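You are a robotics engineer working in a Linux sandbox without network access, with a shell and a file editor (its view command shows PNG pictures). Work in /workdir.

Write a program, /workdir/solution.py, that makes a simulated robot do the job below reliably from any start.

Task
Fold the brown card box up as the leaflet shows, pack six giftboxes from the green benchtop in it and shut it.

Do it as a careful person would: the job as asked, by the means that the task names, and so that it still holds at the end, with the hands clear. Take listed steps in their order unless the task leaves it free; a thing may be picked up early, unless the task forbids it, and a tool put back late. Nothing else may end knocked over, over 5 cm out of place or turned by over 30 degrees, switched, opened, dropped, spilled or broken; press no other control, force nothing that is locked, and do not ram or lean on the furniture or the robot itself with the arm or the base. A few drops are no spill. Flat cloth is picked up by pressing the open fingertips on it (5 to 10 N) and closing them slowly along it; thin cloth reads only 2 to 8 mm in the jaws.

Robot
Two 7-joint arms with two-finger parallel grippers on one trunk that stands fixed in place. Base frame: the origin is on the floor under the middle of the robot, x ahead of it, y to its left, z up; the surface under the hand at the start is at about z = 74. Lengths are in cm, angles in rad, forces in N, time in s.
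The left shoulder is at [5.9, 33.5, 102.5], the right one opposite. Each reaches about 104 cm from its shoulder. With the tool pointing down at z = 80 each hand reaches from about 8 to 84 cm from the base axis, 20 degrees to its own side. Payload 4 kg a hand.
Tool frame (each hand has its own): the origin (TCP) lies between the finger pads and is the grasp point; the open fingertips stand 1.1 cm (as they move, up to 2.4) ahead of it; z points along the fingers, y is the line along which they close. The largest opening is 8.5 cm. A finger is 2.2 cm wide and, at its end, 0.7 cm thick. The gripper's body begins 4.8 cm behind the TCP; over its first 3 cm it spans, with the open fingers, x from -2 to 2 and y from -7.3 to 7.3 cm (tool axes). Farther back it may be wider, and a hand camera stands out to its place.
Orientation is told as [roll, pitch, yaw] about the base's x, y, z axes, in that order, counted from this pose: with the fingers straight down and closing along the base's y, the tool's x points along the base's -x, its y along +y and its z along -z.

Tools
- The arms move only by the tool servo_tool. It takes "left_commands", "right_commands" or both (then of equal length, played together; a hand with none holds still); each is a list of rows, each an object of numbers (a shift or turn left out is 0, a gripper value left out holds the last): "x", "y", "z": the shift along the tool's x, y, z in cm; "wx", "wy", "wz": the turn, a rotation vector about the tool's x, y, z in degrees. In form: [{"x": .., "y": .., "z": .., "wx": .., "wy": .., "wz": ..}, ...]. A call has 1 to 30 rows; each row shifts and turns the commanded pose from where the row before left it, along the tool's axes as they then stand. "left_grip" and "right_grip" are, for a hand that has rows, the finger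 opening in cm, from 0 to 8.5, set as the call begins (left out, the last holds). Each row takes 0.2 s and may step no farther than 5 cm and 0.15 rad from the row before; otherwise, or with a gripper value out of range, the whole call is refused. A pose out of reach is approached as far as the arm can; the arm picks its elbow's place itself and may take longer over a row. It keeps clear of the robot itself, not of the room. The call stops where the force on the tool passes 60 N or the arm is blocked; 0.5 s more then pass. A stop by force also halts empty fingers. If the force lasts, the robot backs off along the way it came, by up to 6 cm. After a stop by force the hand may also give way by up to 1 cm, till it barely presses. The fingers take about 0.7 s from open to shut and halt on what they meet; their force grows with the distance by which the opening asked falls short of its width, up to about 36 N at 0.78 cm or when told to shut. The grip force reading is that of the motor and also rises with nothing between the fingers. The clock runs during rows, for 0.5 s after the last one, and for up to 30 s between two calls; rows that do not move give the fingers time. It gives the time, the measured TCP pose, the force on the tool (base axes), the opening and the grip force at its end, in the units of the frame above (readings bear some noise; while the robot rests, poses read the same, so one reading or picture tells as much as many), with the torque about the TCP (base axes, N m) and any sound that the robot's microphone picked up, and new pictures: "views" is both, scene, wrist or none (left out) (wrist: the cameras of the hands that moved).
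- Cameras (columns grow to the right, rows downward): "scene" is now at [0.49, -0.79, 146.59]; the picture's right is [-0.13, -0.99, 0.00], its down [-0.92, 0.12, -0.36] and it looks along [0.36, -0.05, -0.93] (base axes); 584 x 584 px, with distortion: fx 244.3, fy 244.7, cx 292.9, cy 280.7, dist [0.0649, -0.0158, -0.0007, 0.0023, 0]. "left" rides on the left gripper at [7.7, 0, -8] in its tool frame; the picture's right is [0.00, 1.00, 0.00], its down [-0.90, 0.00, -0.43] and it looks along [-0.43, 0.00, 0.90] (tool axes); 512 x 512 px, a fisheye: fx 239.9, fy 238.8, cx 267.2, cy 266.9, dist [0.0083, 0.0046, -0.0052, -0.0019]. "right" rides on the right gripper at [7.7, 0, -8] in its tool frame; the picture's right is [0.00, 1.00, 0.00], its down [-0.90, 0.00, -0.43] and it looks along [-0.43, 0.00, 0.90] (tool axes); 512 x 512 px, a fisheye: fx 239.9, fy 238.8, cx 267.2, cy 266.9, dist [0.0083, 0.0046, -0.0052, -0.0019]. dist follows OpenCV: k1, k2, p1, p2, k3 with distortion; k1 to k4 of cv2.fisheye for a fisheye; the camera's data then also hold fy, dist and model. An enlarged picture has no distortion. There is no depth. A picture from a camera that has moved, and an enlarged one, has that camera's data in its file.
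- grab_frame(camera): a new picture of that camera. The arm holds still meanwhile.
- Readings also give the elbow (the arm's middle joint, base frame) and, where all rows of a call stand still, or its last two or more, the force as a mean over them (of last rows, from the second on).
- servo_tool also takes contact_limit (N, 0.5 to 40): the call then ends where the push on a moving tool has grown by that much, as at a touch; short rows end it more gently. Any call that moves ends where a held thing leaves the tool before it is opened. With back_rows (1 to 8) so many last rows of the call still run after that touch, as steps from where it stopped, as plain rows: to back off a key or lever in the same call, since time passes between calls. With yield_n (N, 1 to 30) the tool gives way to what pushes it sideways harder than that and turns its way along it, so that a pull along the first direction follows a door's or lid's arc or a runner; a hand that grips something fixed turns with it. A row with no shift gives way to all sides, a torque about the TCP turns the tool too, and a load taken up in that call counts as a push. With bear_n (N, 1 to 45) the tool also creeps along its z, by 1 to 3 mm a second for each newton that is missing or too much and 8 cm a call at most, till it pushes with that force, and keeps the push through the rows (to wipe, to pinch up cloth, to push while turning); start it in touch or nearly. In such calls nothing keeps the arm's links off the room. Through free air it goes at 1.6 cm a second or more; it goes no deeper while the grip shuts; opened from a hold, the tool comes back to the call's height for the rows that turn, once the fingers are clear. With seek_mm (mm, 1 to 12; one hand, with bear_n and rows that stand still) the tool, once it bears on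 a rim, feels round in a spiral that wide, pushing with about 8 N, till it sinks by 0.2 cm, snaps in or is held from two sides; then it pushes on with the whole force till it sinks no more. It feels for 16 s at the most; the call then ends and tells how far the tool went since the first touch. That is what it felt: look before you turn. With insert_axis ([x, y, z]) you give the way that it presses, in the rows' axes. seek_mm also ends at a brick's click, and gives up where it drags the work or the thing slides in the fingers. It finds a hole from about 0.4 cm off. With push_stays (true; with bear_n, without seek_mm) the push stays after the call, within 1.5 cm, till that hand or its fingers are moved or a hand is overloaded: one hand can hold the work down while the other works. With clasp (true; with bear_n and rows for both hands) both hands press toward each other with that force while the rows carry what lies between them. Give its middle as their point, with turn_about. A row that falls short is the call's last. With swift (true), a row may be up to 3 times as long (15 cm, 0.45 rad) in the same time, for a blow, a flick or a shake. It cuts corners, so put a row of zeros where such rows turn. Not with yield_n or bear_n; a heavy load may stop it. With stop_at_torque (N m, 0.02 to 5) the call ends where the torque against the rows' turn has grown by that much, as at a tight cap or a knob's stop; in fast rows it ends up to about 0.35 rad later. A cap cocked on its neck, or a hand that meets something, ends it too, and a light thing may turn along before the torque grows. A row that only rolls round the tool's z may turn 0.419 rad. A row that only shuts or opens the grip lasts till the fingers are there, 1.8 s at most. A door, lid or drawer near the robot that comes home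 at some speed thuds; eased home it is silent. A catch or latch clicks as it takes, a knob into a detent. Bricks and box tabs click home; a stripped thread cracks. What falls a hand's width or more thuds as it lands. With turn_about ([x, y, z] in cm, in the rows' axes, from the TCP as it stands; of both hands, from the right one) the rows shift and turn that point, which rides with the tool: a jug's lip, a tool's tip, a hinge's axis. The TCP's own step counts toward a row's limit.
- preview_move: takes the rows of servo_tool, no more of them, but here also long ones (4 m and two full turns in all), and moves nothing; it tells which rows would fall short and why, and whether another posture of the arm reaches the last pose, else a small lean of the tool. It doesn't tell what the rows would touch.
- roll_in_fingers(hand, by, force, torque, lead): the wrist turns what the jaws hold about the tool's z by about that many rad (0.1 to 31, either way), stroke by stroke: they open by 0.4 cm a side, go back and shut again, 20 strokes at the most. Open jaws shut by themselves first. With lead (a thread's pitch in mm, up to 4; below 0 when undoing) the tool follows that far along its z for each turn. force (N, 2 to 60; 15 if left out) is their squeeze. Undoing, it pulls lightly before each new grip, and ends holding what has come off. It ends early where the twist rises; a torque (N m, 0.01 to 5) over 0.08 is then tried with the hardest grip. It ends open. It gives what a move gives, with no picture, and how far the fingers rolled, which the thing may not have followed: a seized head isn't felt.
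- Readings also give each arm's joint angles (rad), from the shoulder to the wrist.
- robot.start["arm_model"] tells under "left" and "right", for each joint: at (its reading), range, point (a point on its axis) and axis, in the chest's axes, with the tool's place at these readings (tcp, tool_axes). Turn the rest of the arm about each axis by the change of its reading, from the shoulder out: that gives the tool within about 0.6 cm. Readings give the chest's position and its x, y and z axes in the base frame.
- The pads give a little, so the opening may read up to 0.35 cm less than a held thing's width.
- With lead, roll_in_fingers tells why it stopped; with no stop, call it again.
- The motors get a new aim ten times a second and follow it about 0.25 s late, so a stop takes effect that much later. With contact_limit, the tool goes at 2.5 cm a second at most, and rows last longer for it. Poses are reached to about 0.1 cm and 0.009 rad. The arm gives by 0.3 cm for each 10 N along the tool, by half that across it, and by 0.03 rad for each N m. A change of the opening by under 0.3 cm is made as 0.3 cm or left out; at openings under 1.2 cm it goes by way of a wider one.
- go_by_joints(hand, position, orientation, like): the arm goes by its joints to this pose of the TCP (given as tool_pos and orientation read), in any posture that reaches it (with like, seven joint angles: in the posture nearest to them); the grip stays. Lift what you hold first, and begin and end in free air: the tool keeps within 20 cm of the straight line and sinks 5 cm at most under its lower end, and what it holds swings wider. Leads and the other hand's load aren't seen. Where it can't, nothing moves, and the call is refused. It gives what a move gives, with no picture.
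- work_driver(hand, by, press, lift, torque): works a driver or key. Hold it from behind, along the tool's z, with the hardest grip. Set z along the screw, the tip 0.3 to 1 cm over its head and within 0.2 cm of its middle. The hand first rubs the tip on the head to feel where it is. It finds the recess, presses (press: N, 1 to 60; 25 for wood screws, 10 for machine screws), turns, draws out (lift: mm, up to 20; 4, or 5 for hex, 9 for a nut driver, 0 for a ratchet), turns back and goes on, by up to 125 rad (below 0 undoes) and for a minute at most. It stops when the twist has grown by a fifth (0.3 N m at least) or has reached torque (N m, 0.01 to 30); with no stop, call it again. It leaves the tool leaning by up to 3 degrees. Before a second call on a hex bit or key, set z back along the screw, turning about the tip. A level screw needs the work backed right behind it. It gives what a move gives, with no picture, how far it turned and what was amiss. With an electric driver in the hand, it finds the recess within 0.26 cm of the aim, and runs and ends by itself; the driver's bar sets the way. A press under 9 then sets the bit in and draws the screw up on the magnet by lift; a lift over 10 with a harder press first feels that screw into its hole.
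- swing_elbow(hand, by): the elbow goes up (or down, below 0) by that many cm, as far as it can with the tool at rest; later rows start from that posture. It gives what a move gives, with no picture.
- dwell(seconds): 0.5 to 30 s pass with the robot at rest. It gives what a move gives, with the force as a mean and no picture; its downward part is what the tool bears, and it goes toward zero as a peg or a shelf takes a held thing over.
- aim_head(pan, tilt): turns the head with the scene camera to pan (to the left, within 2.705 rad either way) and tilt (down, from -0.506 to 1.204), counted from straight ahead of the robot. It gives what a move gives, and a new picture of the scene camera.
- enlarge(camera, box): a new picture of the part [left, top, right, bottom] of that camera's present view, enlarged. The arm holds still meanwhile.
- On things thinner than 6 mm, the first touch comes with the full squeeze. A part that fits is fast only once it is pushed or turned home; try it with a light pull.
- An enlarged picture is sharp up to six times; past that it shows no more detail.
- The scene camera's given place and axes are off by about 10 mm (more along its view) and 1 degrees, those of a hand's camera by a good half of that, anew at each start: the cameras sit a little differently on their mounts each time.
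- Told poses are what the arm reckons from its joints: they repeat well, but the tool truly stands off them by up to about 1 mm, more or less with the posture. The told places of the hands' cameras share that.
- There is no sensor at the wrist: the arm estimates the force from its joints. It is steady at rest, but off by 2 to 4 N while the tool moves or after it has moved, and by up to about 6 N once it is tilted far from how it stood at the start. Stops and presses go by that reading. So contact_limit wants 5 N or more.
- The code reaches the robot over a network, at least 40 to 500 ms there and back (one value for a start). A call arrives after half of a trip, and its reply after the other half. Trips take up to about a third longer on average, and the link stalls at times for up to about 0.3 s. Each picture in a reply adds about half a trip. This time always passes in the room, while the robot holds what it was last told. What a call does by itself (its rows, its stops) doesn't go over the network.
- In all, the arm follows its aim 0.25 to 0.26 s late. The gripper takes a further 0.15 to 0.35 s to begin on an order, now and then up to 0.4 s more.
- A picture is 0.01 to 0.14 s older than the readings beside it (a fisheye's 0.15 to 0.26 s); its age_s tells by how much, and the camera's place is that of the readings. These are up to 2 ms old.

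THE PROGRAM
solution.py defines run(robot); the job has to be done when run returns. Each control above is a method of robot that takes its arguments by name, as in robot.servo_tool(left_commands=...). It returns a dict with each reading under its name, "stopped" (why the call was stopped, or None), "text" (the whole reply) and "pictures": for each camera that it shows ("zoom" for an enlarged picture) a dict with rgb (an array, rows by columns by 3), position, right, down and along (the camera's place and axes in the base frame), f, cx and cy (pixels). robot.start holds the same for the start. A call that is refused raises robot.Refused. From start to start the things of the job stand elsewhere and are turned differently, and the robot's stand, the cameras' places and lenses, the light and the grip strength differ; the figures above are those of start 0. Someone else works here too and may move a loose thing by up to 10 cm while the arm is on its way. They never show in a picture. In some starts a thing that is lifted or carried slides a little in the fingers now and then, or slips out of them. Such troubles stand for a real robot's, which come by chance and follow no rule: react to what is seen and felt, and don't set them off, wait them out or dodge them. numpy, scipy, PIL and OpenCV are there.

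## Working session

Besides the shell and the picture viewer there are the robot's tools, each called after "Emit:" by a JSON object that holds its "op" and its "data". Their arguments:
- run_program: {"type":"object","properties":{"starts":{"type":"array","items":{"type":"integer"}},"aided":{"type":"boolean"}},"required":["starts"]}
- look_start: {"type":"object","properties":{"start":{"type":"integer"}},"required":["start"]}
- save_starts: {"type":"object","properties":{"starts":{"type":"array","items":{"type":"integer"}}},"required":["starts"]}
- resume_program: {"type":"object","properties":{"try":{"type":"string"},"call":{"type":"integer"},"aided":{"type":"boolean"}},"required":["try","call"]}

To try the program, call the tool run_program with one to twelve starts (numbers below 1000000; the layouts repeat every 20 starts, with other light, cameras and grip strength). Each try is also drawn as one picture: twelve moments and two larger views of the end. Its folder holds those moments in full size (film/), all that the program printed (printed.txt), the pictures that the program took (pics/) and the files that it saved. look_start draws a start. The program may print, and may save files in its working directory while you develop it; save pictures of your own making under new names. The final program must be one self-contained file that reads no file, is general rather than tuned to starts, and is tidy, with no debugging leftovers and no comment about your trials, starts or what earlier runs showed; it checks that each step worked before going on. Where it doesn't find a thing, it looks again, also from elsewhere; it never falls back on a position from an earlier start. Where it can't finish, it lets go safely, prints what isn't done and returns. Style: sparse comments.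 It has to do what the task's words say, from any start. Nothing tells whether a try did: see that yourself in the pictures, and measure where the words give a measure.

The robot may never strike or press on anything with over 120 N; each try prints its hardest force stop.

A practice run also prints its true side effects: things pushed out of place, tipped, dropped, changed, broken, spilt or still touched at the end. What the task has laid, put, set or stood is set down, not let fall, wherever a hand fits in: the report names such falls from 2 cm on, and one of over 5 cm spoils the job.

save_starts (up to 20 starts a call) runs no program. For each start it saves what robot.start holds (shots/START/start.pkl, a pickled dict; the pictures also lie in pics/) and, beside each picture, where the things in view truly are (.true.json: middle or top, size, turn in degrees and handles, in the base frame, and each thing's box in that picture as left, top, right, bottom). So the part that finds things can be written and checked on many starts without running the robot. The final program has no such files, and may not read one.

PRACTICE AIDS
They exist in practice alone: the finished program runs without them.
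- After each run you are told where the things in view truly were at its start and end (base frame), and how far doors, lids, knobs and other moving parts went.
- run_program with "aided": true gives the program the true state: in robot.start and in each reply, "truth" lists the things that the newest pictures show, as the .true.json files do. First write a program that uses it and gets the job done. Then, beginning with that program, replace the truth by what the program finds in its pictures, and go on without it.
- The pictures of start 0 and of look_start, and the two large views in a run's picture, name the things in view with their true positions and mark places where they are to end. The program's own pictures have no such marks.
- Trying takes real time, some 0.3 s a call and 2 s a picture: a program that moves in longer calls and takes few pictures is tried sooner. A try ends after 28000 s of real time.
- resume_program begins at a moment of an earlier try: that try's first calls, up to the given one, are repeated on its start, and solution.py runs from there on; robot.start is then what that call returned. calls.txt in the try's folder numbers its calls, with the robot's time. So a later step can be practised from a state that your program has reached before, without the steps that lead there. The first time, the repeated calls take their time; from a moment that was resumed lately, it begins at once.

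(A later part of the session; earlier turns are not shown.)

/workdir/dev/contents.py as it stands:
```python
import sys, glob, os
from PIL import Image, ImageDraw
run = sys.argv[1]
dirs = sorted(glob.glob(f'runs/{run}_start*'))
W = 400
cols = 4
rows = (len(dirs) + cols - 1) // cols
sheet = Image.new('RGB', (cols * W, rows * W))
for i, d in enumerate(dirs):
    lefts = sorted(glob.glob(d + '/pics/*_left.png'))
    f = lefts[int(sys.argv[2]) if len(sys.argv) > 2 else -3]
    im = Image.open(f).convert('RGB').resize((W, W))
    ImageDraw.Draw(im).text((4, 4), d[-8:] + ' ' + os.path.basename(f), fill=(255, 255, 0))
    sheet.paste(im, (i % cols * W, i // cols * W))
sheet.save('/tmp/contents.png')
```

Emit:
{"op": "run_program", "data": {"starts": [400,401,402,403,404,405,406,407,408,409]}}

```text
start 400: the program ran to its end; ended at 834 s after 381 calls; force stops 0; side effects: none; picture: runs/086_start400/film.png
truly, at the start (base frame, cm): brown card box middle [42.2, 2.9, 74.1], turned -91.0 degrees; giftbox middle [28.6, 23.1, 74.8], turned -115.0 degrees; brown card box inside top [42.4, 2.9, 74.3], turned -91.0 degrees; giftbox middle [42.4, 23.7, 74.8], turned -90.0 degrees; giftbox middle [52.7, -21.5, 74.8], turned -63.0 degrees; giftbox middle [29.4, -20.5, 74.8], turned -96.0 degrees; giftbox middle [51.0, 22.2, 74.8], turned -61.0 degrees; giftbox middle [38.8, -16.4, 74.8], turned -116.0 degrees; brown card box left side middle [42.5, 15.1, 74.1], turned to 0.0 degrees (shut 90.0, open 0.0); brown card box left front ear middle [33.2, 15.2, 74.1], turned to 0.0 degrees (shut 90.0, open 0.0); brown card box left back ear middle [51.5, 14.9, 74.1], turned to 0.0 degrees (shut 90.0, open 0.0); brown card box right side middle [42.0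, -9.2, 74.1], turned to 0.0 degrees (shut 90.0, open 0.0); brown card box right front ear middle [32.7, -9.0, 74.1], turned to 0.0 degrees (shut 90.0, open 0.0); brown card box right back ear middle [51.0, -9.3, 74.1], turned to 0.0 degrees (shut 90.0, open 0.0); brown card box front wall middle [33.1, 3.1, 74.1], turned to -0.0 degrees (shut 90.0, open 0.0); brown card box back wall middle [51.3, 2.8, 74.1], turned to -0.0 degrees (shut 90.0, open 0.0)
truly, at the end (base frame, cm): brown card box inside top [42.0, 2.8, 74.3], turned -90.0 degrees; brown card box left lid wing middle [42.4, 12.4, 76.5], turned to 94.0 degrees (shut 90.0, open 0.0); brown card box left side middle [41.9, 13.0, 76.1], turned to 89.7 degrees (shut 90.0, open 0.0); brown card box right lid wing middle [42.3, -6.7, 76.5], turned to 95.5 degrees (shut 90.0, open 0.0); brown card box right side middle [41.8, -7.3, 76.1], turned to 90.0 degrees (shut 90.0, open 0.0); brown card box lid middle [42.6, 2.8, 78.0], turned to 93.6 degrees (shut 90.0, open 0.0); brown card box back wall middle [49.1, 2.8, 76.1], turned to 86.8 degrees (shut 90.0, open 0.0); brown card box wall top middle [35.0, 2.9, 78.0], turned to 93.4 degrees (shut 90.0, open 0.0); brown card box lid flap middle [35.8, 2.9, 76.4], turned to 85.6 degrees (shut 90.0, open 0.0); brown card box inner wall middle [35.4, 2.9, 76.1], turned to 85.5 degrees (shut 90.0, open 0.0); brown card box front wall middle [34.7, 2.9, 76.1], turned to 89.2 degrees (shut 90.0, open 0.0); yellow earring card middle [47.7, -43.4, 77.5], turned -90.0 degrees; green earring card middle [41.9, -43.4, 77.5], turned -90.0 degrees; yellow earring card middle [53.5, -43.4, 77.5], turned -90.0 degrees; leaflet middle [82.9, 0.0, 87.3], turned -90.0 degrees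; green earring card middle [47.7, -50.0, 77.5], turned -90.0 degrees
truly, parts that move: brown card box left side turns from 90 (shut) to 0 (open) degrees: 0 at the start, 0 to 151.4 on the way, 89.7 at the end; brown card box left front ear turns from 90 (shut) to 0 (open) degrees: 0 at the start, -48.6 to 153.3 on the way, 89.5 at the end; brown card box left back ear turns from 90 (shut) to 0 (open) degrees: 0 at the start, -48.5 to 151 on the way, 89.2 at the end; brown card box right side turns from 90 (shut) to 0 (open) degrees: 0 at the start, 0 to 149.5 on the way, 90 at the end; brown card box right front ear turns from 90 (shut) to 0 (open) degrees: 0 at the start, -41.4 to 154.7 on the way, 89.5 at the end; brown card box right back ear turns from 90 (shut) to 0 (open) degrees: 0 at the start, -41.3 to 151.6 on the way, 89.3 at the end; brown card box front wall turns from 90 (shut) to 0 (open) degrees: -0 at the start, -0 to 90.7 on the way, 89.2 at the end; brown card box back wall turns from 90 (shut) to 0 (open) degrees: -0 at the start, -0.5 to 90.6 on the way, 86.8 at the end

start 401: the program ran to its end; ended at 732 s after 388 calls; force stops 0; side effects: none; picture: runs/086_start401/film.png
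truly, at the start (base frame, cm): brown card box middle [38.3, -2.6, 74.1], turned -74.0 degrees; giftbox middle [48.8, 20.1, 74.8], turned -81.0 degrees; brown card box inside top [38.5, -2.6, 74.3], turned -74.0 degrees; giftbox middle [42.3, -32.3, 74.8], turned -53.0 degrees; giftbox middle [49.8, -19.8, 74.8], turned -105.0 degrees; giftbox middle [24.5, -25.0, 74.8], turned -63.0 degrees; giftbox middle [30.3, 20.3, 74.8], turned -69.0 degrees; giftbox middle [37.0, 19.7, 74.8], turned -82.0 degrees; brown card box right back ear middle [50.4, -11.7, 74.1], turned to 0.0 degrees (shut 90.0, open 0.0); brown card box right side middle [41.7, -14.3, 74.1], turned to 0.0 degrees (shut 90.0, open 0.0); brown card box left lid wing middle [52.5, 13.1, 74.1], turned to 0.0 degrees (shut 90.0, open 0.0); brown card box right lid wing middle [58.7, -8.4, 74.1], turned to 0.0 degrees (shut 90.0, open 0.0); brown card box right front ear middle [32.8, -16.8, 74.1], turned to 0.0 degrees (shut 90.0, open 0.0); brown card box left back ear middle [43.7, 11.5, 74.1], turned to 0.0 degrees (shut 90.0, open 0.0); brown card box lid middle [55.4, 2.3, 74.1], turned to 0.0 degrees (shut 90.0, open 0.0); yellow earring card middle [48.5, -48.4, 77.5], turned -90.0 degrees
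truly, at the end (base frame, cm): brown card box middle [38.0, -2.7, 74.1], turned -75.0 degrees; brown card box inside top [38.1, -2.6, 74.3], turned -75.0 degrees; brown card box right lid wing middle [41.0, -11.8, 76.3], turned to 95.3 degrees (shut 90.0, open 0.0); brown card box right side middle [40.6, -12.5, 76.1], turned to 90.0 degrees (shut 90.0, open 0.0); brown card box left lid wing middle [36.0, 6.8, 76.3], turned to 92.5 degrees (shut 90.0, open 0.0); brown card box left side middle [35.3, 7.1, 76.1], turned to 89.8 degrees (shut 90.0, open 0.0); brown card box lid middle [38.7, -2.5, 77.8], turned to 95.5 degrees (shut 90.0, open 0.0); brown card box back wall middle [45.0, -0.8, 76.1], turned to 87.0 degrees (shut 90.0, open 0.0); brown card box wall top middle [31.4, -4.5, 78.0], turned to 93.3 degrees (shut 90.0, open 0.0); brown card box lid flap middle [32.2, -4.2, 75.9], turned to 83.8 degrees (shut 90.0, open 0.0); brown card box inner wall middle [31.7, -4.4, 76.1], turned to 85.6 degrees (shut 90.0, open 0.0); brown card box front wall middle [31.0, -4.5, 76.1], turned to 89.2 degrees (shut 90.0, open 0.0); yellow earring card middle [48.5, -48.4, 77.5], turned -90.0 degrees; yellow earring card middle [42.7, -48.4, 77.5], turned -90.0 degrees; green earring card middle [36.9, -48.4, 77.5], turned -90.0 degrees; leaflet middle [78.2, 0.2, 87.3], turned -89.0 degrees
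truly, parts that move: brown card box right back ear turns from 90 (shut) to 0 (open) degrees: 0 at the start, -50.6 to 151 on the way, 89.3 at the end; brown card box right side turns from 90 (shut) to 0 (open) degrees: 0 at the start, 0 to 151.9 on the way, 90 at the end; brown card box left lid wing turns from 90 (shut) to 0 (open) degrees: 0 at the start, 0 to 156.1 on the way, 92.5 at the end; brown card box right lid wing turns from 90 (shut) to 0 (open) degrees: 0 at the start, 0 to 161.1 on the way, 95.3 at the end; brown card box right front ear turns from 90 (shut) to 0 (open) degrees: 0 at the start, -50.6 to 154.1 on the way, 89.5 at the end; brown card box left back ear turns from 90 (shut) to 0 (open) degrees: 0 at the start, -38.8 to 151.9 on the way, 89.3 at the end; brown card box lid turns from 90 (shut) to 0 (open) degrees: 0 at the start, -0.7 to 95.5 on the way, 95.5 at the end; brown card box left side turns from 90 (shut) to 0 (open) degrees: 0 at the start, 0 to 148.9 on the way, 89.8 at the end

start 402: the program ran to its end; ended at 730 s after 380 calls; force stops 0; side effects: none; picture: runs/086_start402/film.png
truly, at the start (base frame, cm): brown card box middle [44.3, 9.2, 74.1], turned -93.0 degrees; giftbox middle [64.8, 29.7, 74.8], turned -51.0 degrees; brown card box inside top [44.5, 9.2, 74.3], turned -93.0 degrees; giftbox middle [37.0, 33.9, 74.8], turned -98.0 degrees; giftbox middle [48.8, -11.7, 74.8], turned -72.0 degrees; giftbox middle [41.5, -12.2, 74.8], turned -105.0 degrees; giftbox middle [46.6, 36.4, 74.8], turned -100.0 degrees; giftbox middle [57.4, -9.1, 74.8], turned -89.0 degrees; brown card box right back ear middle [52.8, -3.3, 74.1], turned to 0.0 degrees (shut 90.0, open 0.0); yellow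 earring card middle [52.6, -33.4, 77.5], turned -90.0 degrees; green earring card middle [46.8, -33.4, 77.5], turned -90.0 degrees; yellow earring card middle [58.4, -33.4, 77.5], turned -90.0 degrees; brown card box right side middle [43.7, -2.9, 74.1], turned to 0.0 degrees (shut 90.0, open 0.0); brown card box right lid wing middle [61.7, -2.8, 74.1], turned to 0.0 degrees (shut 90.0, open 0.0); brown card box left side middle [45.0, 21.3, 74.1], turned to 0.0 degrees (shut 90.0, open 0.0); brown card box left back ear middle [54.0, 20.8, 74.1], turned to 0.0 degrees (shut 90.0, open 0.0)
truly, at the end (base frame, cm): brown card box inside top [43.3, 9.7, 74.3], turned -92.0 degrees; brown card box left lid wing middle [44.1, 19.3, 76.3], turned to 94.1 degrees (shut 90.0, open 0.0); brown card box left side middle [43.6, 19.9, 76.1], turned to 89.7 degrees (shut 90.0, open 0.0); brown card box right lid wing middle [43.3, 0.2, 76.3], turned to 95.9 degrees (shut 90.0, open 0.0); brown card box right side middle [42.7, -0.4, 76.1], turned to 89.7 degrees (shut 90.0, open 0.0); brown card box lid middle [43.9, 9.7, 77.8], turned to 95.5 degrees (shut 90.0, open 0.0); brown card box back wall middle [50.4, 9.4, 76.1], turned to 87.0 degrees (shut 90.0, open 0.0); brown card box wall top middle [36.3, 10.0, 78.0], turned to 93.8 degrees (shut 90.0, open 0.0); brown card box lid flap middle [37.1, 10.0, 75.9], turned to 83.9 degrees (shut 90.0, open 0.0); brown card box inner wall middle [36.7, 10.0, 76.1], turned to 85.2 degrees (shut 90.0, open 0.0); brown card box front wall middle [36.0, 10.0, 76.1], turned to 89.2 degrees (shut 90.0, open 0.0); green earring card middle [46.8, -33.4, 77.5], turned -90.0 degrees; yellow earring card middle [52.6, -33.4, 77.5],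 turned -90.0 degrees; yellow earring card middle [58.4, -33.4, 77.5], turned -90.0 degrees; red earring card middle [46.9, -40.0, 77.5], turned -90.0 degrees; green earring card middle [52.7, -40.0, 77.5], turned -90.0 degrees
truly, parts that move: brown card box right back ear turns from 90 (shut) to 0 (open) degrees: 0 at the start, -43.5 to 152.3 on the way, 89.3 at the end; brown card box right side turns from 90 (shut) to 0 (open) degrees: 0 at the start, 0 to 150.1 on the way, 89.7 at the end; brown card box right lid wing turns from 90 (shut) to 0 (open) degrees: 0 at the start, 0 to 161.2 on the way, 95.9 at the end; brown card box left side turns from 90 (shut) to 0 (open) degrees: 0 at the start, 0 to 152.2 on the way, 89.7 at the end; brown card box left back ear turns from 90 (shut) to 0 (open) degrees: 0 at the start, -51.5 to 155.8 on the way, 89.3 at the end; brown card box left lid wing turns from 90 (shut) to 0 (open) degrees: 0 at the start, 0 to 158.3 on the way, 94.1 at the end; brown card box back wall turns from 90 (shut) to 0 (open) degrees: -0 at the start, -0.4 to 90.6 on the way, 87 at the end; brown card box lid turns from 90 (shut) to 0 (open) degrees: 0 at the start, -0.7 to 95.5 on the way, 95.5 at the end

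start 403: the program ran to its end; ended at 744 s after 399 calls; force stops 0; side effects: none; picture: runs/086_start403/film.png
truly, at the start (base frame, cm): brown card box middle [51.9, -7.4, 74.1], turned -101.0 degrees; giftbox middle [49.1, 14.9, 74.8], turned -68.0 degrees; brown card box inside top [52.1, -7.4, 74.3], turned -101.0 degrees; giftbox middle [68.2, 7.6, 74.8], turned -95.0 degrees; giftbox middle [38.8, 15.4, 74.8], turned -97.0 degrees; giftbox middle [61.5, -26.5, 74.8], turned -87.0 degrees; giftbox middle [46.7, -25.7, 74.8], turned -110.0 degrees; giftbox middle [57.7, -32.7, 74.8], turned -94.0 degrees; brown card box left side middle [54.1, 4.5, 74.1], turned to 0.0 degrees (shut 90.0, open 0.0); brown card box left front ear middle [45.0, 6.2, 74.1], turned to 0.0 degrees (shut 90.0, open 0.0); brown card box left back ear middle [63.0, 2.9, 74.1], turned to 0.0 degrees (shut 90.0, open 0.0); brown card box front wall middle [42.9, -5.7, 74.1], turned to -0.0 degrees (shut 90.0, open 0.0); brown card box wall top middle [40.7, -5.3, 74.1], turned to -0.0 degrees (shut 90.0, open 0.0); brown card box left lid wing middle [71.6, 0.3, 74.1], turned to 0.0 degrees (shut 90.0, open 0.0); brown card box back wall middle [60.9, -9.0, 74.1], turned to -0.0 degrees (shut 90.0, open 0.0); brown card box inner wall middle [38.5, -4.9, 74.1], turned to 0.0 degrees (shut 90.0, open 0.0)
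truly, at the end (base frame, cm): brown card box inside top [49.5, -6.5, 74.3], turned -101.0 degrees; brown card box right lid wing middle [48.0, -16.0, 76.4], turned to 93.1 degrees (shut 90.0, open 0.0); brown card box right side middle [47.5, -16.4, 76.1], turned to 89.6 degrees (shut 90.0, open 0.0); brown card box left lid wing middle [51.7, 3.0, 76.4], turned to 92.5 degrees (shut 90.0, open 0.0); brown card box left side middle [51.3, 3.6, 76.1], turned to 89.9 degrees (shut 90.0, open 0.0); brown card box lid middle [50.1, -6.6, 77.9], turned to 94.7 degrees (shut 90.0, open 0.0); brown card box back wall middle [56.5, -7.8, 76.1], turned to 86.9 degrees (shut 90.0, open 0.0); brown card box wall top middle [42.6, -5.1, 78.0], turned to 93.8 degrees (shut 90.0, open 0.0); brown card box lid flap middle [43.5, -5.3, 76.1], turned to 84.7 degrees (shut 90.0, open 0.0); brown card box inner wall middle [43.0, -5.2, 76.1], turned to 85.2 degrees (shut 90.0, open 0.0); brown card box front wall middle [42.3, -5.1, 76.1], turned to 89.2 degrees (shut 90.0, open 0.0); green earring card middle [51.9, -48.4, 77.5], turned -90.0 degrees; yellow earring card middle [57.7, -48.4, 77.5], turned -90.0 degrees; yellow earring card middle [63.5, -48.4, 77.5], turned -90.0 degrees; red earring card middle [51.9, -55.0, 77.5], turned -90.0 degrees; green earring card middle [57.7, -55.0, 77.5], turned -90.0 degrees
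truly, parts that move: brown card box left side turns from 90 (shut) to 0 (open) degrees: 0 at the start, 0 to 147.1 on the way, 89.9 at the end; brown card box left front ear turns from 90 (shut) to 0 (open) degrees: 0 at the start, -30.9 to 155.9 on the way, 89.5 at the end; brown card box left back ear turns from 90 (shut) to 0 (open) degrees: 0 at the start, -30.8 to 152.3 on the way, 89.3 at the end; brown card box front wall turns from 90 (shut) to 0 (open) degrees: -0 at the start, -0 to 90.7 on the way, 89.2 at the end; brown card box wall top turns from 90 (shut) to 0 (open) degrees: -0 at the start, -0 to 98.4 on the way, 93.8 at the end; brown card box left lid wing turns from 90 (shut) to 0 (open) degrees: 0 at the start, 0 to 156.4 on the way, 92.5 at the end; brown card box back wall turns from 90 (shut) to 0 (open) degrees: -0 at the start, -0.8 to 90.6 on the way, 86.9 at the end; brown card box inner wall turns from 90 (shut) to 0 (open) degrees: 0 at the start, 0 to 108.1 on the way, 85.2 at the end

start 404: the program ran to its end; ended at 796 s after 380 calls; force stops 0; side effects: none; picture: runs/086_start404/film.png
truly, at the start (base frame, cm): brown card box middle [48.1, -3.4, 74.1], turned -96.0 degrees; giftbox middle [47.2, 18.7, 74.8], turned -69.0 degrees; brown card box inside top [48.2, -3.4, 74.3], turned -96.0 degrees; giftbox middle [35.0, -22.8, 74.8], turned -115.0 degrees; giftbox middle [36.6, 20.5, 74.8], turned -101.0 degrees; giftbox middle [45.9, -25.0, 74.8], turned -94.0 degrees; giftbox middle [61.3, 13.0, 74.8], turned -88.0 degrees; giftbox middle [58.4, -23.5, 74.8], turned -107.0 degrees; brown card box right back ear middle [55.7, -16.4, 74.1], turned to 0.0 degrees (shut 90.0, open 0.0); brown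 card box right side middle [46.7, -15.4, 74.1], turned to 0.0 degrees (shut 90.0, open 0.0); brown card box right lid wing middle [64.7, -16.4, 74.1], turned to 0.0 degrees (shut 90.0, open 0.0); yellow earring card middle [52.6, -43.4, 77.5], turned -90.0 degrees; green earring card middle [46.8, -43.4, 77.5], turned -90.0 degrees; yellow earring card middle [58.4, -43.4, 77.5], turned -90.0 degrees; brown card box right front ear middle [37.5, -14.4, 74.1], turned to 0.0 degrees (shut 90.0, open 0.0); brown card box back wall middle [57.1, -4.4, 74.1], turned to -0.0 degrees (shut 90.0, open 0.0)
truly, at the end (base frame, cm): brown card box inside top [47.9, -3.3, 74.3], turned -96.0 degrees; brown card box right lid wing middle [47.2, -12.8, 76.4], turned to 95.0 degrees (shut 90.0, open 0.0); brown card box right side middle [46.6, -13.4, 76.1], turned to 89.9 degrees (shut 90.0, open 0.0); brown card box left lid wing middle [49.2, 6.2, 76.4], turned to 95.3 degrees (shut 90.0, open 0.0); brown card box left side middle [48.8, 6.8, 76.1], turned to 89.8 degrees (shut 90.0, open 0.0); brown card box lid middle [48.4, -3.3, 77.8], turned to 95.0 degrees (shut 90.0, open 0.0); brown card box back wall middle [54.9, -4.0, 76.1], turned to 86.9 degrees (shut 90.0, open 0.0); brown card box wall top middle [40.9, -2.5, 78.1], turned to 87.4 degrees (shut 90.0, open 0.0); brown card box lid flap middle [41.7, -2.6, 76.1], turned to 84.4 degrees (shut 90.0, open 0.0); brown card box inner wall middle [41.3, -2.6, 76.2], turned to 91.6 degrees (shut 90.0, open 0.0); brown card box front wall middle [40.5, -2.5, 76.1], turned to 89.2 degrees (shut 90.0, open 0.0); yellow earring card middle [52.6, -43.4, 77.5], turned -90.0 degrees; green earring card middle [46.8, -43.4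, 77.5], turned -90.0 degrees; yellow earring card middle [58.4, -43.4, 77.5], turned -90.0 degrees; green earring card middle [52.6, -50.0, 77.5], turned -90.0 degrees; red earring card middle [46.8, -50.0, 77.5], turned -90.0 degrees
truly, parts that move: brown card box right back ear turns from 90 (shut) to 0 (open) degrees: 0 at the start, -47.4 to 150.7 on the way, 89.3 at the end; brown card box right side turns from 90 (shut) to 0 (open) degrees: 0 at the start, 0 to 151.1 on the way, 89.9 at the end; brown card box right lid wing turns from 90 (shut) to 0 (open) degrees: 0 at the start, 0 to 159.7 on the way, 95 at the end; brown card box right front ear turns from 90 (shut) to 0 (open) degrees: 0 at the start, -47.5 to 154.2 on the way, 89.5 at the end; brown card box back wall turns from 90 (shut) to 0 (open) degrees: -0 at the start, -0.6 to 90.6 on the way, 86.9 at the end; brown card box left back ear turns from 90 (shut) to 0 (open) degrees: 0 at the start, -35.7 to 151.1 on the way, 89.3 at the end; brown card box left side turns from 90 (shut) to 0 (open) degrees: 0 at the start, 0 to 148.2 on the way, 89.8 at the end; brown card box left lid wing turns from 90 (shut) to 0 (open) degrees: 0 at the start, 0 to 160.7 on the way, 95.3 at the end

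start 405: the program ran to its end; ended at 865 s after 390 calls; force stops 0; side effects: none; picture: runs/086_start405/film.png
truly, at the start (base frame, cm): brown card box middle [39.4, -1.3, 74.1], turned -69.0 degrees; giftbox middle [40.9, -22.8, 74.8], turned -126.0 degrees; brown card box inside top [39.5, -1.3, 74.3], turned -69.0 degrees; giftbox middle [53.5, 22.2, 74.8], turned -60.0 degrees; giftbox middle [44.5, 24.6, 74.8], turned -85.0 degrees; giftbox middle [32.2, -24.7, 74.8], turned -78.0 degrees; giftbox middle [56.3, -20.2, 74.8], turned -101.0 degrees; giftbox middle [33.0, 26.0, 74.8], turned -73.0 degrees; brown card box left back ear middle [43.4, 13.2, 74.1], turned to 0.0 degrees (shut 90.0, open 0.0); brown card box left lid wing middle [52.1, 15.6, 74.1], turned to 0.0 degrees (shut 90.0, open 0.0); brown card box left side middle [35.0, 10.0, 74.1], turned to 0.0 degrees (shut 90.0, open 0.0); brown card box right front ear middle [35.2, -16.0, 74.1], turned to 0.0 degrees (shut 90.0, open 0.0); brown card box right side middle [43.8, -12.6, 74.1], turned to 0.0 degrees (shut 90.0, open 0.0); brown card box back wall middle [47.9, 2.0, 74.1], turned to -0.0 degrees (shut 90.0, open 0.0); brown card box lid middle [55.9, 5.1, 74.1], turned to 0.0 degrees (shut 90.0, open 0.0); brown card box right back ear middle [52.2, -9.3, 74.1], turned to 0.0 degrees (shut 90.0, open 0.0)
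truly, at the end (base frame, cm): brown card box middle [38.6, -1.3, 74.1], turned -69.0 degrees; brown card box inside top [38.7, -1.2, 74.3], turned -69.0 degrees; brown card box right lid wing middle [42.5, -10.0, 76.4], turned to 95.2 degrees (shut 90.0, open 0.0); brown card box right side middle [42.3, -10.8, 76.1], turned to 90.0 degrees (shut 90.0, open 0.0); brown card box left lid wing middle [35.6, 7.8, 76.4], turned to 93.9 degrees (shut 90.0, open 0.0); brown card box left side middle [34.9, 8.2, 76.1], turned to 89.7 degrees (shut 90.0, open 0.0); brown card box lid middle [39.2, -1.1, 77.8], turned to 95.1 degrees (shut 90.0, open 0.0); brown card box back wall middle [45.3, 1.3, 76.1], turned to 86.9 degrees (shut 90.0, open 0.0); brown card box wall top middle [32.2, -3.8, 78.0], turned to 93.8 degrees (shut 90.0, open 0.0); brown card box lid flap middle [33.0, -3.5, 76.0], turned to 84.3 degrees (shut 90.0, open 0.0); brown card box inner wall middle [32.6, -3.7, 76.1], turned to 85.2 degrees (shut 90.0, open 0.0); brown card box front wall middle [31.9, -3.9, 76.1], turned to 89.2 degrees (shut 90.0, open 0.0); yellow earring card middle [47.7, -43.4, 77.5], turned -90.0 degrees; yellow earring card middle [53.5, -43.4, 77.5], turned -90.0 degrees; green earring card middle [41.9, -43.4, 77.5], turned -90.0 degrees; leaflet middle [82.9, 0.0, 87.3], turned -90.0 degrees
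truly, parts that move: brown card box left back ear turns from 90 (shut) to 0 (open) degrees: 0 at the start, -30.2 to 152.4 on the way, 89.3 at the end; brown card box left lid wing turns from 90 (shut) to 0 (open) degrees: 0 at the start, 0 to 157.8 on the way, 93.9 at the end; brown card box left side turns from 90 (shut) to 0 (open) degrees: 0 at the start, 0 to 146.9 on the way, 89.7 at the end; brown card box right front ear turns from 90 (shut) to 0 (open) degrees: 0 at the start, -47.4 to 153.1 on the way, 89.5 at the end; brown card box right side turns from 90 (shut) to 0 (open) degrees: 0 at the start, 0 to 151 on the way, 90 at the end; brown card box back wall turns from 90 (shut) to 0 (open) degrees: -0 at the start, -0.5 to 90.6 on the way, 86.9 at the end; brown card box lid turns from 90 (shut) to 0 (open) degrees: 0 at the start, -0.7 to 95.1 on the way, 95.1 at the end; brown card box right back ear turns from 90 (shut) to 0 (open) degrees: 0 at the start, -47.4 to 153 on the way, 89.3 at the end

start 406: the program ran to its end; ended at 718 s after 389 calls; force stops 0; side effects: none; picture: runs/086_start406/film.png
truly, at the start (base frame, cm): brown card box middle [38.1, 7.0, 74.1], turned -111.0 degrees; giftbox middle [42.0, 26.6, 74.8], turned -67.0 degrees; brown card box inside top [38.2, 7.0, 74.3], turned -111.0 degrees; giftbox middle [47.1, -22.5, 74.8], turned -85.0 degrees; giftbox middle [31.1, -16.6, 74.8], turned -72.0 degrees; giftbox middle [51.6, 28.6, 74.8], turned -105.0 degrees; giftbox middle [29.3, 28.8, 74.8], turned -76.0 degrees; giftbox middle [42.0, -13.8, 74.8], turned -113.0 degrees; brown card box left side middle [42.3, 18.4, 74.1], turned to 0.0 degrees (shut 90.0, open 0.0); brown card box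 left back ear middle [50.8, 15.2, 74.1], turned to 0.0 degrees (shut 90.0, open 0.0); brown card box left front ear middle [33.7, 21.6, 74.1], turned to 0.0 degrees (shut 90.0, open 0.0); brown card box right back ear middle [42.3, -7.5, 74.1], turned to 0.0 degrees (shut 90.0, open 0.0); brown card box right lid wing middle [51.0, -9.7, 74.1], turned to 0.0 degrees (shut 90.0, open 0.0); brown card box left lid wing middle [58.8, 11.1, 74.1], turned to 0.0 degrees (shut 90.0, open 0.0); brown card box right side middle [33.8, -4.3, 74.1], turned to 0.0 degrees (shut 90.0, open 0.0); brown card box back wall middle [46.6, 3.8, 74.1], turned to -0.0 degrees (shut 90.0, open 0.0)
truly, at the end (base frame, cm): brown card box inside top [37.5, 7.0, 74.3], turned -110.0 degrees; brown card box left lid wing middle [41.0, 15.9, 76.4], turned to 94.5 degrees (shut 90.0, open 0.0); brown card box left side middle [40.8, 16.6, 76.1], turned to 89.7 degrees (shut 90.0, open 0.0); brown card box right lid wing middle [34.6, -2.1, 76.4], turned to 94.5 degrees (shut 90.0, open 0.0); brown card box right side middle [33.9, -2.5, 76.1], turned to 90.4 degrees (shut 90.0, open 0.0); brown card box lid middle [38.0, 6.8, 77.9], turned to 94.7 degrees (shut 90.0, open 0.0); brown card box back wall middle [44.2, 4.6, 76.1], turned to 86.9 degrees (shut 90.0, open 0.0); brown card box wall top middle [30.9, 9.4, 78.0], turned to 92.5 degrees (shut 90.0, open 0.0); brown card box lid flap middle [31.7, 9.1, 76.1], turned to 84.6 degrees (shut 90.0, open 0.0); brown card box inner wall middle [31.2, 9.2, 76.1], turned to 86.4 degrees (shut 90.0, open 0.0); brown card box front wall middle [30.6, 9.5, 76.1], turned to 89.2 degrees (shut 90.0, open 0.0); green earring card middle [41.8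, -38.4, 77.5], turned -90.0 degrees; yellow earring card middle [47.6, -38.4, 77.5], turned -90.0 degrees; yellow earring card middle [53.4, -38.4, 77.5], turned -90.0 degrees; red earring card middle [41.9, -45.0, 77.5], turned -90.0 degrees; leaflet middle [82.6, 4.5, 87.3], turned -89.0 degrees
truly, parts that move: brown card box left side turns from 90 (shut) to 0 (open) degrees: 0 at the start, 0 to 148.6 on the way, 89.7 at the end; brown card box left back ear turns from 90 (shut) to 0 (open) degrees: 0 at the start, -37.5 to 153.7 on the way, 89.3 at the end; brown card box left front ear turns from 90 (shut) to 0 (open) degrees: 0 at the start, -37.5 to 151.5 on the way, 89.5 at the end; brown card box right back ear turns from 90 (shut) to 0 (open) degrees: 0 at the start, -40.7 to 153.7 on the way, 89.3 at the end; brown card box right lid wing turns from 90 (shut) to 0 (open) degrees: 0 at the start, 0 to 159.3 on the way, 94.5 at the end; brown card box left lid wing turns from 90 (shut) to 0 (open) degrees: 0 at the start, 0 to 159 on the way, 94.5 at the end; brown card box right side turns from 90 (shut) to 0 (open) degrees: 0 at the start, 0 to 149.4 on the way, 90.4 at the end; brown card box back wall turns from 90 (shut) to 0 (open) degrees: -0 at the start, -0.5 to 90.6 on the way, 86.9 at the end

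start 407: the program ran to its end; ended at 691 s after 379 calls; force stops 0; side effects: none; picture: runs/086_start407/film.png
truly, at the start (base frame, cm): brown card box middle [43.0, 8.8, 74.1], turned -80.0 degrees; giftbox middle [39.7, 29.8, 74.8], turned -84.0 degrees; brown card box inside top [43.2, 8.8, 74.3], turned -80.0 degrees; giftbox middle [34.9, -15.5, 74.8], turned -103.0 degrees; giftbox middle [60.5, -8.2, 74.8], turned -106.0 degrees; giftbox middle [44.5, -21.3, 74.8], turned -107.0 degrees; giftbox middle [48.9, 32.5, 74.8], turned -73.0 degrees; giftbox middle [28.8, 28.6, 74.8], turned -114.0 degrees; brown card box right side middle [45.0, -3.2, 74.1], turned to 0.0 degrees (shut 90.0, open 0.0); brown card box left back ear middle [49.9, 22.2, 74.1], turned to 0.0 degrees (shut 90.0, open 0.0); brown card box right front ear middle [35.9, -4.7, 74.1], turned to 0.0 degrees (shut 90.0, open 0.0); brown card box left side middle [41.0, 20.7, 74.1], turned to 0.0 degrees (shut 90.0, open 0.0); brown card box right back ear middle [53.9, -1.6, 74.1], turned to 0.0 degrees (shut 90.0, open 0.0); brown card box left lid wing middle [58.8, 22.8, 74.1], turned to 0.0 degrees (shut 90.0, open 0.0); brown card box left front ear middle [31.9, 19.1, 74.1], turned to 0.0 degrees (shut 90.0, open 0.0); brown card box front wall middle [34.0, 7.2, 74.1], turned to -0.0 degrees (shut 90.0, open 0.0)
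truly, at the end (base frame, cm): brown card box inside top [42.8, 8.3, 74.3], turned -80.0 degrees; brown card box left lid wing middle [41.4, 17.8, 76.4], turned to 94.5 degrees (shut 90.0, open 0.0); brown card box left side middle [40.8, 18.3, 76.1], turned to 90.0 degrees (shut 90.0, open 0.0); brown card box right lid wing middle [44.8, -1.1, 76.4], turned to 94.4 degrees (shut 90.0, open 0.0); brown card box right side middle [44.4, -1.7, 76.1], turned to 89.8 degrees (shut 90.0, open 0.0); brown card box lid middle [43.3, 8.4, 77.8], turned to 95.0 degrees (shut 90.0, open 0.0); brown card box back wall middle [49.7, 9.6, 76.1], turned to 86.9 degrees (shut 90.0, open 0.0); brown card box wall top middle [35.8, 7.1, 78.0], turned to 93.7 degrees (shut 90.0, open 0.0); brown card box lid flap middle [36.7, 7.3, 76.1], turned to 84.3 degrees (shut 90.0, open 0.0); brown card box inner wall middle [36.2, 7.2, 76.1], turned to 85.2 degrees (shut 90.0, open 0.0); brown card box front wall middle [35.5, 7.1, 76.1], turned to 89.2 degrees (shut 90.0, open 0.0); yellow earring card middle [47.6, -38.4, 77.5], turned -90.0 degrees; leaflet middle [80.7, 8.4, 87.3], turned -84.0 degrees; yellow earring card middle [53.4, -38.4, 77.5], turned -90.0 degrees; green earring card middle [41.8, -38.4, 77.5], turned -90.0 degrees; green earring card middle [47.6, -45.0, 77.5], turned -90.0 degrees
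truly, parts that move: brown card box right side turns from 90 (shut) to 0 (open) degrees: 0 at the start, 0 to 147.8 on the way, 89.8 at the end; brown card box left back ear turns from 90 (shut) to 0 (open) degrees: 0 at the start, -44.7 to 151.2 on the way, 89.3 at the end; brown card box right front ear turns from 90 (shut) to 0 (open) degrees: 0 at the start, -34.2 to 155.8 on the way, 89.5 at the end; brown card box left side turns from 90 (shut) to 0 (open) degrees: 0 at the start, 0 to 150.3 on the way, 90 at the end; brown card box right back ear turns from 90 (shut) to 0 (open) degrees: 0 at the start, -34.1 to 153.7 on the way, 89.3 at the end; brown card box left lid wing turns from 90 (shut) to 0 (open) degrees: 0 at the start, 0 to 159 on the way, 94.5 at the end; brown card box left front ear turns from 90 (shut) to 0 (open) degrees: 0 at the start, -44.7 to 153.5 on the way, 89.5 at the end; brown card box front wall turns from 90 (shut) to 0 (open) degrees: -0 at the start, -0 to 90.7 on the way, 89.2 at the end

start 408: the program ran to its end; ended at 759 s after 379 calls; force stops 0; side effects: none; picture: runs/086_start408/film.png
truly, at the start (base frame, cm): brown card box middle [49.4, -4.4, 74.1], turned -84.0 degrees; giftbox middle [42.0, 14.5, 74.8], turned -91.0 degrees; brown card box inside top [49.6, -4.3, 74.3], turned -84.0 degrees; giftbox middle [49.2, 20.9, 74.8], turned -125.0 degrees; giftbox middle [42.9, -25.6, 74.8], turned -115.0 degrees; giftbox middle [56.2, -23.7, 74.8], turned -62.0 degrees; giftbox middle [35.7, -24.0, 74.8], turned -82.0 degrees; giftbox middle [56.6, 23.5, 74.8], turned -111.0 degrees; brown card box right side middle [50.7, -16.4, 74.1], turned to 0.0 degrees (shut 90.0, open 0.0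); brown card box right front ear middle [41.5, -17.4, 74.1], turned to 0.0 degrees (shut 90.0, open 0.0); brown card box right back ear middle [59.7, -15.4, 74.1], turned to 0.0 degrees (shut 90.0, open 0.0); green earring card middle [46.9, -43.4, 77.5], turned -90.0 degrees; yellow earring card middle [52.7, -43.4, 77.5], turned -90.0 degrees; yellow earring card middle [58.5, -43.4, 77.5], turned -90.0 degrees; brown card box left side middle [48.1, 7.7, 74.1], turned to 0.0 degrees (shut 90.0, open 0.0); brown card box left front ear middle [38.9, 6.6, 74.1], turned to 0.0 degrees (shut 90.0, open 0.0)
truly, at the end (base frame, cm): brown card box middle [44.6, -4.9, 74.1], turned -85.0 degrees; brown card box inside top [44.7, -4.9, 74.3], turned -85.0 degrees; brown card box right lid wing middle [46.0, -14.4, 76.4], turned to 93.1 degrees (shut 90.0, open 0.0); brown card box right side middle [45.5, -15.0, 76.1], turned to 89.6 degrees (shut 90.0, open 0.0); brown card box left lid wing middle [44.2, 4.7, 76.4], turned to 95.3 degrees (shut 90.0, open 0.0); brown card box left side middle [43.6, 5.2, 76.1], turned to 89.7 degrees (shut 90.0, open 0.0); brown card box lid middle [45.3, -4.8, 77.8], turned to 94.8 degrees (shut 90.0, open 0.0); brown card box back wall middle [51.8, -4.2, 76.1], turned to 86.9 degrees (shut 90.0, open 0.0); brown card box wall top middle [37.7, -5.5, 78.0], turned to 90.9 degrees (shut 90.0, open 0.0); brown card box lid flap middle [38.6, -5.5, 76.1], turned to 84.6 degrees (shut 90.0, open 0.0); brown card box inner wall middle [38.1, -5.5, 76.1], turned to 88.1 degrees (shut 90.0, open 0.0); brown card box front wall middle [37.4, -5.6, 76.1], turned to 89.2 degrees (shut 90.0, open 0.0); yellow earring card middle [52.7,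 -43.4, 77.5], turned -90.0 degrees; green earring card middle [46.9, -43.4, 77.5], turned -90.0 degrees; yellow earring card middle [58.5, -43.4, 77.5], turned -90.0 degrees; green earring card middle [52.7, -50.0, 77.5], turned -90.0 degrees
truly, parts that move: brown card box right side turns from 90 (shut) to 0 (open) degrees: 0 at the start, 0 to 146.7 on the way, 89.6 at the end; brown card box right front ear turns from 90 (shut) to 0 (open) degrees: 0 at the start, -29.4 to 153.2 on the way, 89.5 at the end; brown card box right back ear turns from 90 (shut) to 0 (open) degrees: 0 at the start, -29.3 to 152 on the way, 89.3 at the end; brown card box left side turns from 90 (shut) to 0 (open) degrees: 0 at the start, 0 to 150.1 on the way, 89.7 at the end; brown card box left front ear turns from 90 (shut) to 0 (open) degrees: 0 at the start, -43.6 to 152.9 on the way, 89.5 at the end; brown card box left back ear turns from 90 (shut) to 0 (open) degrees: 0 at the start, -43.6 to 152.2 on the way, 89.3 at the end; brown card box left lid wing turns from 90 (shut) to 0 (open) degrees: 0 at the start, 0 to 160.1 on the way, 95.3 at the end; brown card box right lid wing turns from 90 (shut) to 0 (open) degrees: 0 at the start, 0 to 156.5 on the way, 93.1 at the end

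start 409: the program ran to its end; ended at 691 s after 378 calls; force stops 0; side effects: none; picture: runs/086_start409/film.png
truly, at the start (base frame, cm): brown card box middle [55.6, 6.5, 74.1], turned -94.0 degrees; giftbox middle [68.6, -12.1, 74.8], turned -89.0 degrees; brown card box inside top [55.8, 6.5, 74.3], turned -94.0 degrees; giftbox middle [53.2, 30.7, 74.8], turned -97.0 degrees; giftbox middle [38.5, 25.5, 74.8], turned -114.0 degrees; giftbox middle [43.2, -17.2, 74.8], turned -99.0 degrees; giftbox middle [55.2, -16.3, 74.8], turned -98.0 degrees; giftbox middle [65.4, 30.0, 74.8], turned -76.0 degrees; brown card box left side middle [56.4, 18.6, 74.1], turned to 0.0 degrees (shut 90.0, open 0.0); brown card box left front ear middle [47.2, 19.2, 74.1], turned to 0.0 degrees (shut 90.0, open 0.0); brown card box left back ear middle [65.4, 18.0, 74.1], turned to 0.0 degrees (shut 90.0, open 0.0); brown card box right front ear middle [45.6, -5.0, 74.1], turned to 0.0 degrees (shut 90.0, open 0.0); brown card box front wall middle [46.5, 7.1, 74.1], turned to -0.0 degrees (shut 90.0, open 0.0); brown card box wall top middle [44.2, 7.3, 74.1], turned to -0.0 degrees (shut 90.0, open 0.0); brown card box right side middle [54.8, -5.6, 74.1], turned to 0.0 degrees (shut 90.0, open 0.0); brown card box inner wall middle [42.0, 7.4, 74.1], turned to 0.0 degrees (shut 90.0, open 0.0)
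truly, at the end (base frame, cm): brown card box inside top [48.1, 6.5, 74.3], turned -93.0 degrees; brown card box left lid wing middle [49.0, 16.0, 76.4], turned to 94.9 degrees (shut 90.0, open 0.0); brown card box left side middle [48.5, 16.6, 76.1], turned to 90.6 degrees (shut 90.0, open 0.0); brown card box right lid wing middle [47.9, -3.1, 76.4], turned to 94.9 degrees (shut 90.0, open 0.0); brown card box right side middle [47.3, -3.7, 76.1], turned to 89.7 degrees (shut 90.0, open 0.0); brown card box lid middle [48.6, 6.5, 77.8], turned to 95.1 degrees (shut 90.0, open 0.0); brown card box back wall middle [55.2, 6.1, 76.1], turned to 86.9 degrees (shut 90.0, open 0.0); brown card box wall top middle [41.1, 6.9, 78.1], turned to 89.5 degrees (shut 90.0, open 0.0); brown card box lid flap middle [41.9, 6.8, 76.0], turned to 84.3 degrees (shut 90.0, open 0.0); brown card box inner wall middle [41.5, 6.9, 76.1], turned to 89.4 degrees (shut 90.0, open 0.0); brown card box front wall middle [40.7, 6.9, 76.1], turned to 89.2 degrees (shut 90.0, open 0.0); green earring card middle [51.8, -38.4, 77.5], turned -90.0 degrees; yellow earring card middle [57.6, -38.4, 77.5], turned -90.0 degrees; yellow earring card middle [63.4, -38.4, 77.5], turned -90.0 degrees; red earring card middle [51.8, -45.0, 77.5], turned -90.0 degrees; green earring card middle [57.6, -45.0, 77.5], turned -90.0 degrees
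truly, parts that move: brown card box left side turns from 90 (shut) to 0 (open) degrees: 0 at the start, 0 to 149 on the way, 90.6 at the end; brown card box left front ear turns from 90 (shut) to 0 (open) degrees: 0 at the start, -39 to 155.3 on the way, 89.5 at the end; brown card box left back ear turns from 90 (shut) to 0 (open) degrees: 0 at the start, -39 to 150.7 on the way, 89.3 at the end; brown card box right front ear turns from 90 (shut) to 0 (open) degrees: 0 at the start, -34.4 to 154.7 on the way, 89.5 at the end; brown card box front wall turns from 90 (shut) to 0 (open) degrees: -0 at the start, -0 to 90.7 on the way, 89.2 at the end; brown card box wall top turns from 90 (shut) to 0 (open) degrees: -0 at the start, -0 to 98.4 on the way, 89.5 at the end; brown card box right side turns from 90 (shut) to 0 (open) degrees: 0 at the start, 0 to 147.9 on the way, 89.7 at the end; brown card box inner wall turns from 90 (shut) to 0 (open) degrees: 0 at the start, 0 to 107.8 on the way, 89.4 at the end
```

```bash
cd /workdir && cmp solution.py dev/final_v5.py && echo same; cat runs/086_start*/printed.txt | head; python3 dev/contents.py 086 -4; for d in runs/086_start*; do echo -n "${d: -3}: "; ls $d/pics/*_left.png | xargs -n1 basename | cut -c1-3 | awk '{n=$1+0; if (NR>1) printf "%d ", n-p; p=n}'; echo; done; awk 'length > 125 {print FILENAME": "FNR": "length}' solution.py
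```

```text
same
400: 2 4 4 19 10 17 10 17 8 4 10 9 8 4 10 8 4 12 9 29 4 14 9 13 9 13 5 8 5 12 5 7 6 4 8 6 4 7 7 4 7 6 5 7 6 4 8 6 3 4 27 
401: 2 4 3 19 9 20 9 19 8 4 10 9 8 4 10 10 5 11 9 30 4 11 9 13 9 16 4 8 6 11 5 7 6 4 8 6 4 7 7 4 7 6 4 8 6 4 7 7 3 4 26 
402: 2 4 3 19 10 17 9 17 8 4 10 9 8 4 10 8 4 12 9 28 4 14 8 14 8 13 5 8 5 12 5 7 6 4 8 6 4 7 6 5 7 6 4 8 6 4 7 6 4 4 26 
403: 2 4 3 19 9 17 9 16 9 4 10 9 8 4 10 8 4 14 10 31 4 14 8 16 9 13 5 8 5 12 4 8 6 4 7 7 4 7 6 5 7 6 4 7 7 4 7 4 7 7 3 4 26 
404: 2 4 3 19 10 17 10 16 8 5 10 9 8 4 10 8 4 15 8 28 4 11 9 14 8 13 5 8 5 12 5 7 6 4 8 6 4 7 7 4 7 6 4 8 6 4 7 7 3 4 26 
405: 3 3 4 19 10 20 9 20 8 5 10 9 7 5 10 10 5 11 9 30 4 11 9 16 8 16 4 9 5 12 4 7 7 4 7 6 4 8 6 4 7 7 4 7 6 5 7 6 3 4 27 
406: 2 4 3 19 9 20 9 19 8 4 10 11 8 4 10 8 4 12 9 28 4 12 8 16 8 16 4 9 5 12 4 7 7 4 7 6 4 8 6 4 7 7 4 7 6 4 8 6 3 4 26 
407: 2 4 3 19 9 17 9 17 8 4 10 9 8 4 10 8 4 12 9 29 4 11 9 14 8 14 4 8 5 12 5 7 6 4 8 6 4 7 7 4 7 6 4 8 6 4 7 7 3 4 26 
408: 2 4 4 19 9 18 9 17 8 5 10 9 8 4 10 8 4 12 9 29 4 11 9 14 8 14 4 8 6 12 4 7 6 5 7 6 4 8 6 4 7 7 4 7 6 4 8 6 3 4 27 
409: 2 4 3 19 9 18 9 16 8 5 10 9 8 4 10 8 4 12 9 28 4 11 9 14 8 14 4 8 5 13 4 7 6 4 8 6 4 7 7 4 7 6 4 8 6 4 7 7 3 4 26 
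solution.py: 145: 129
solution.py: 263: 126
solution.py: 415: 127
```

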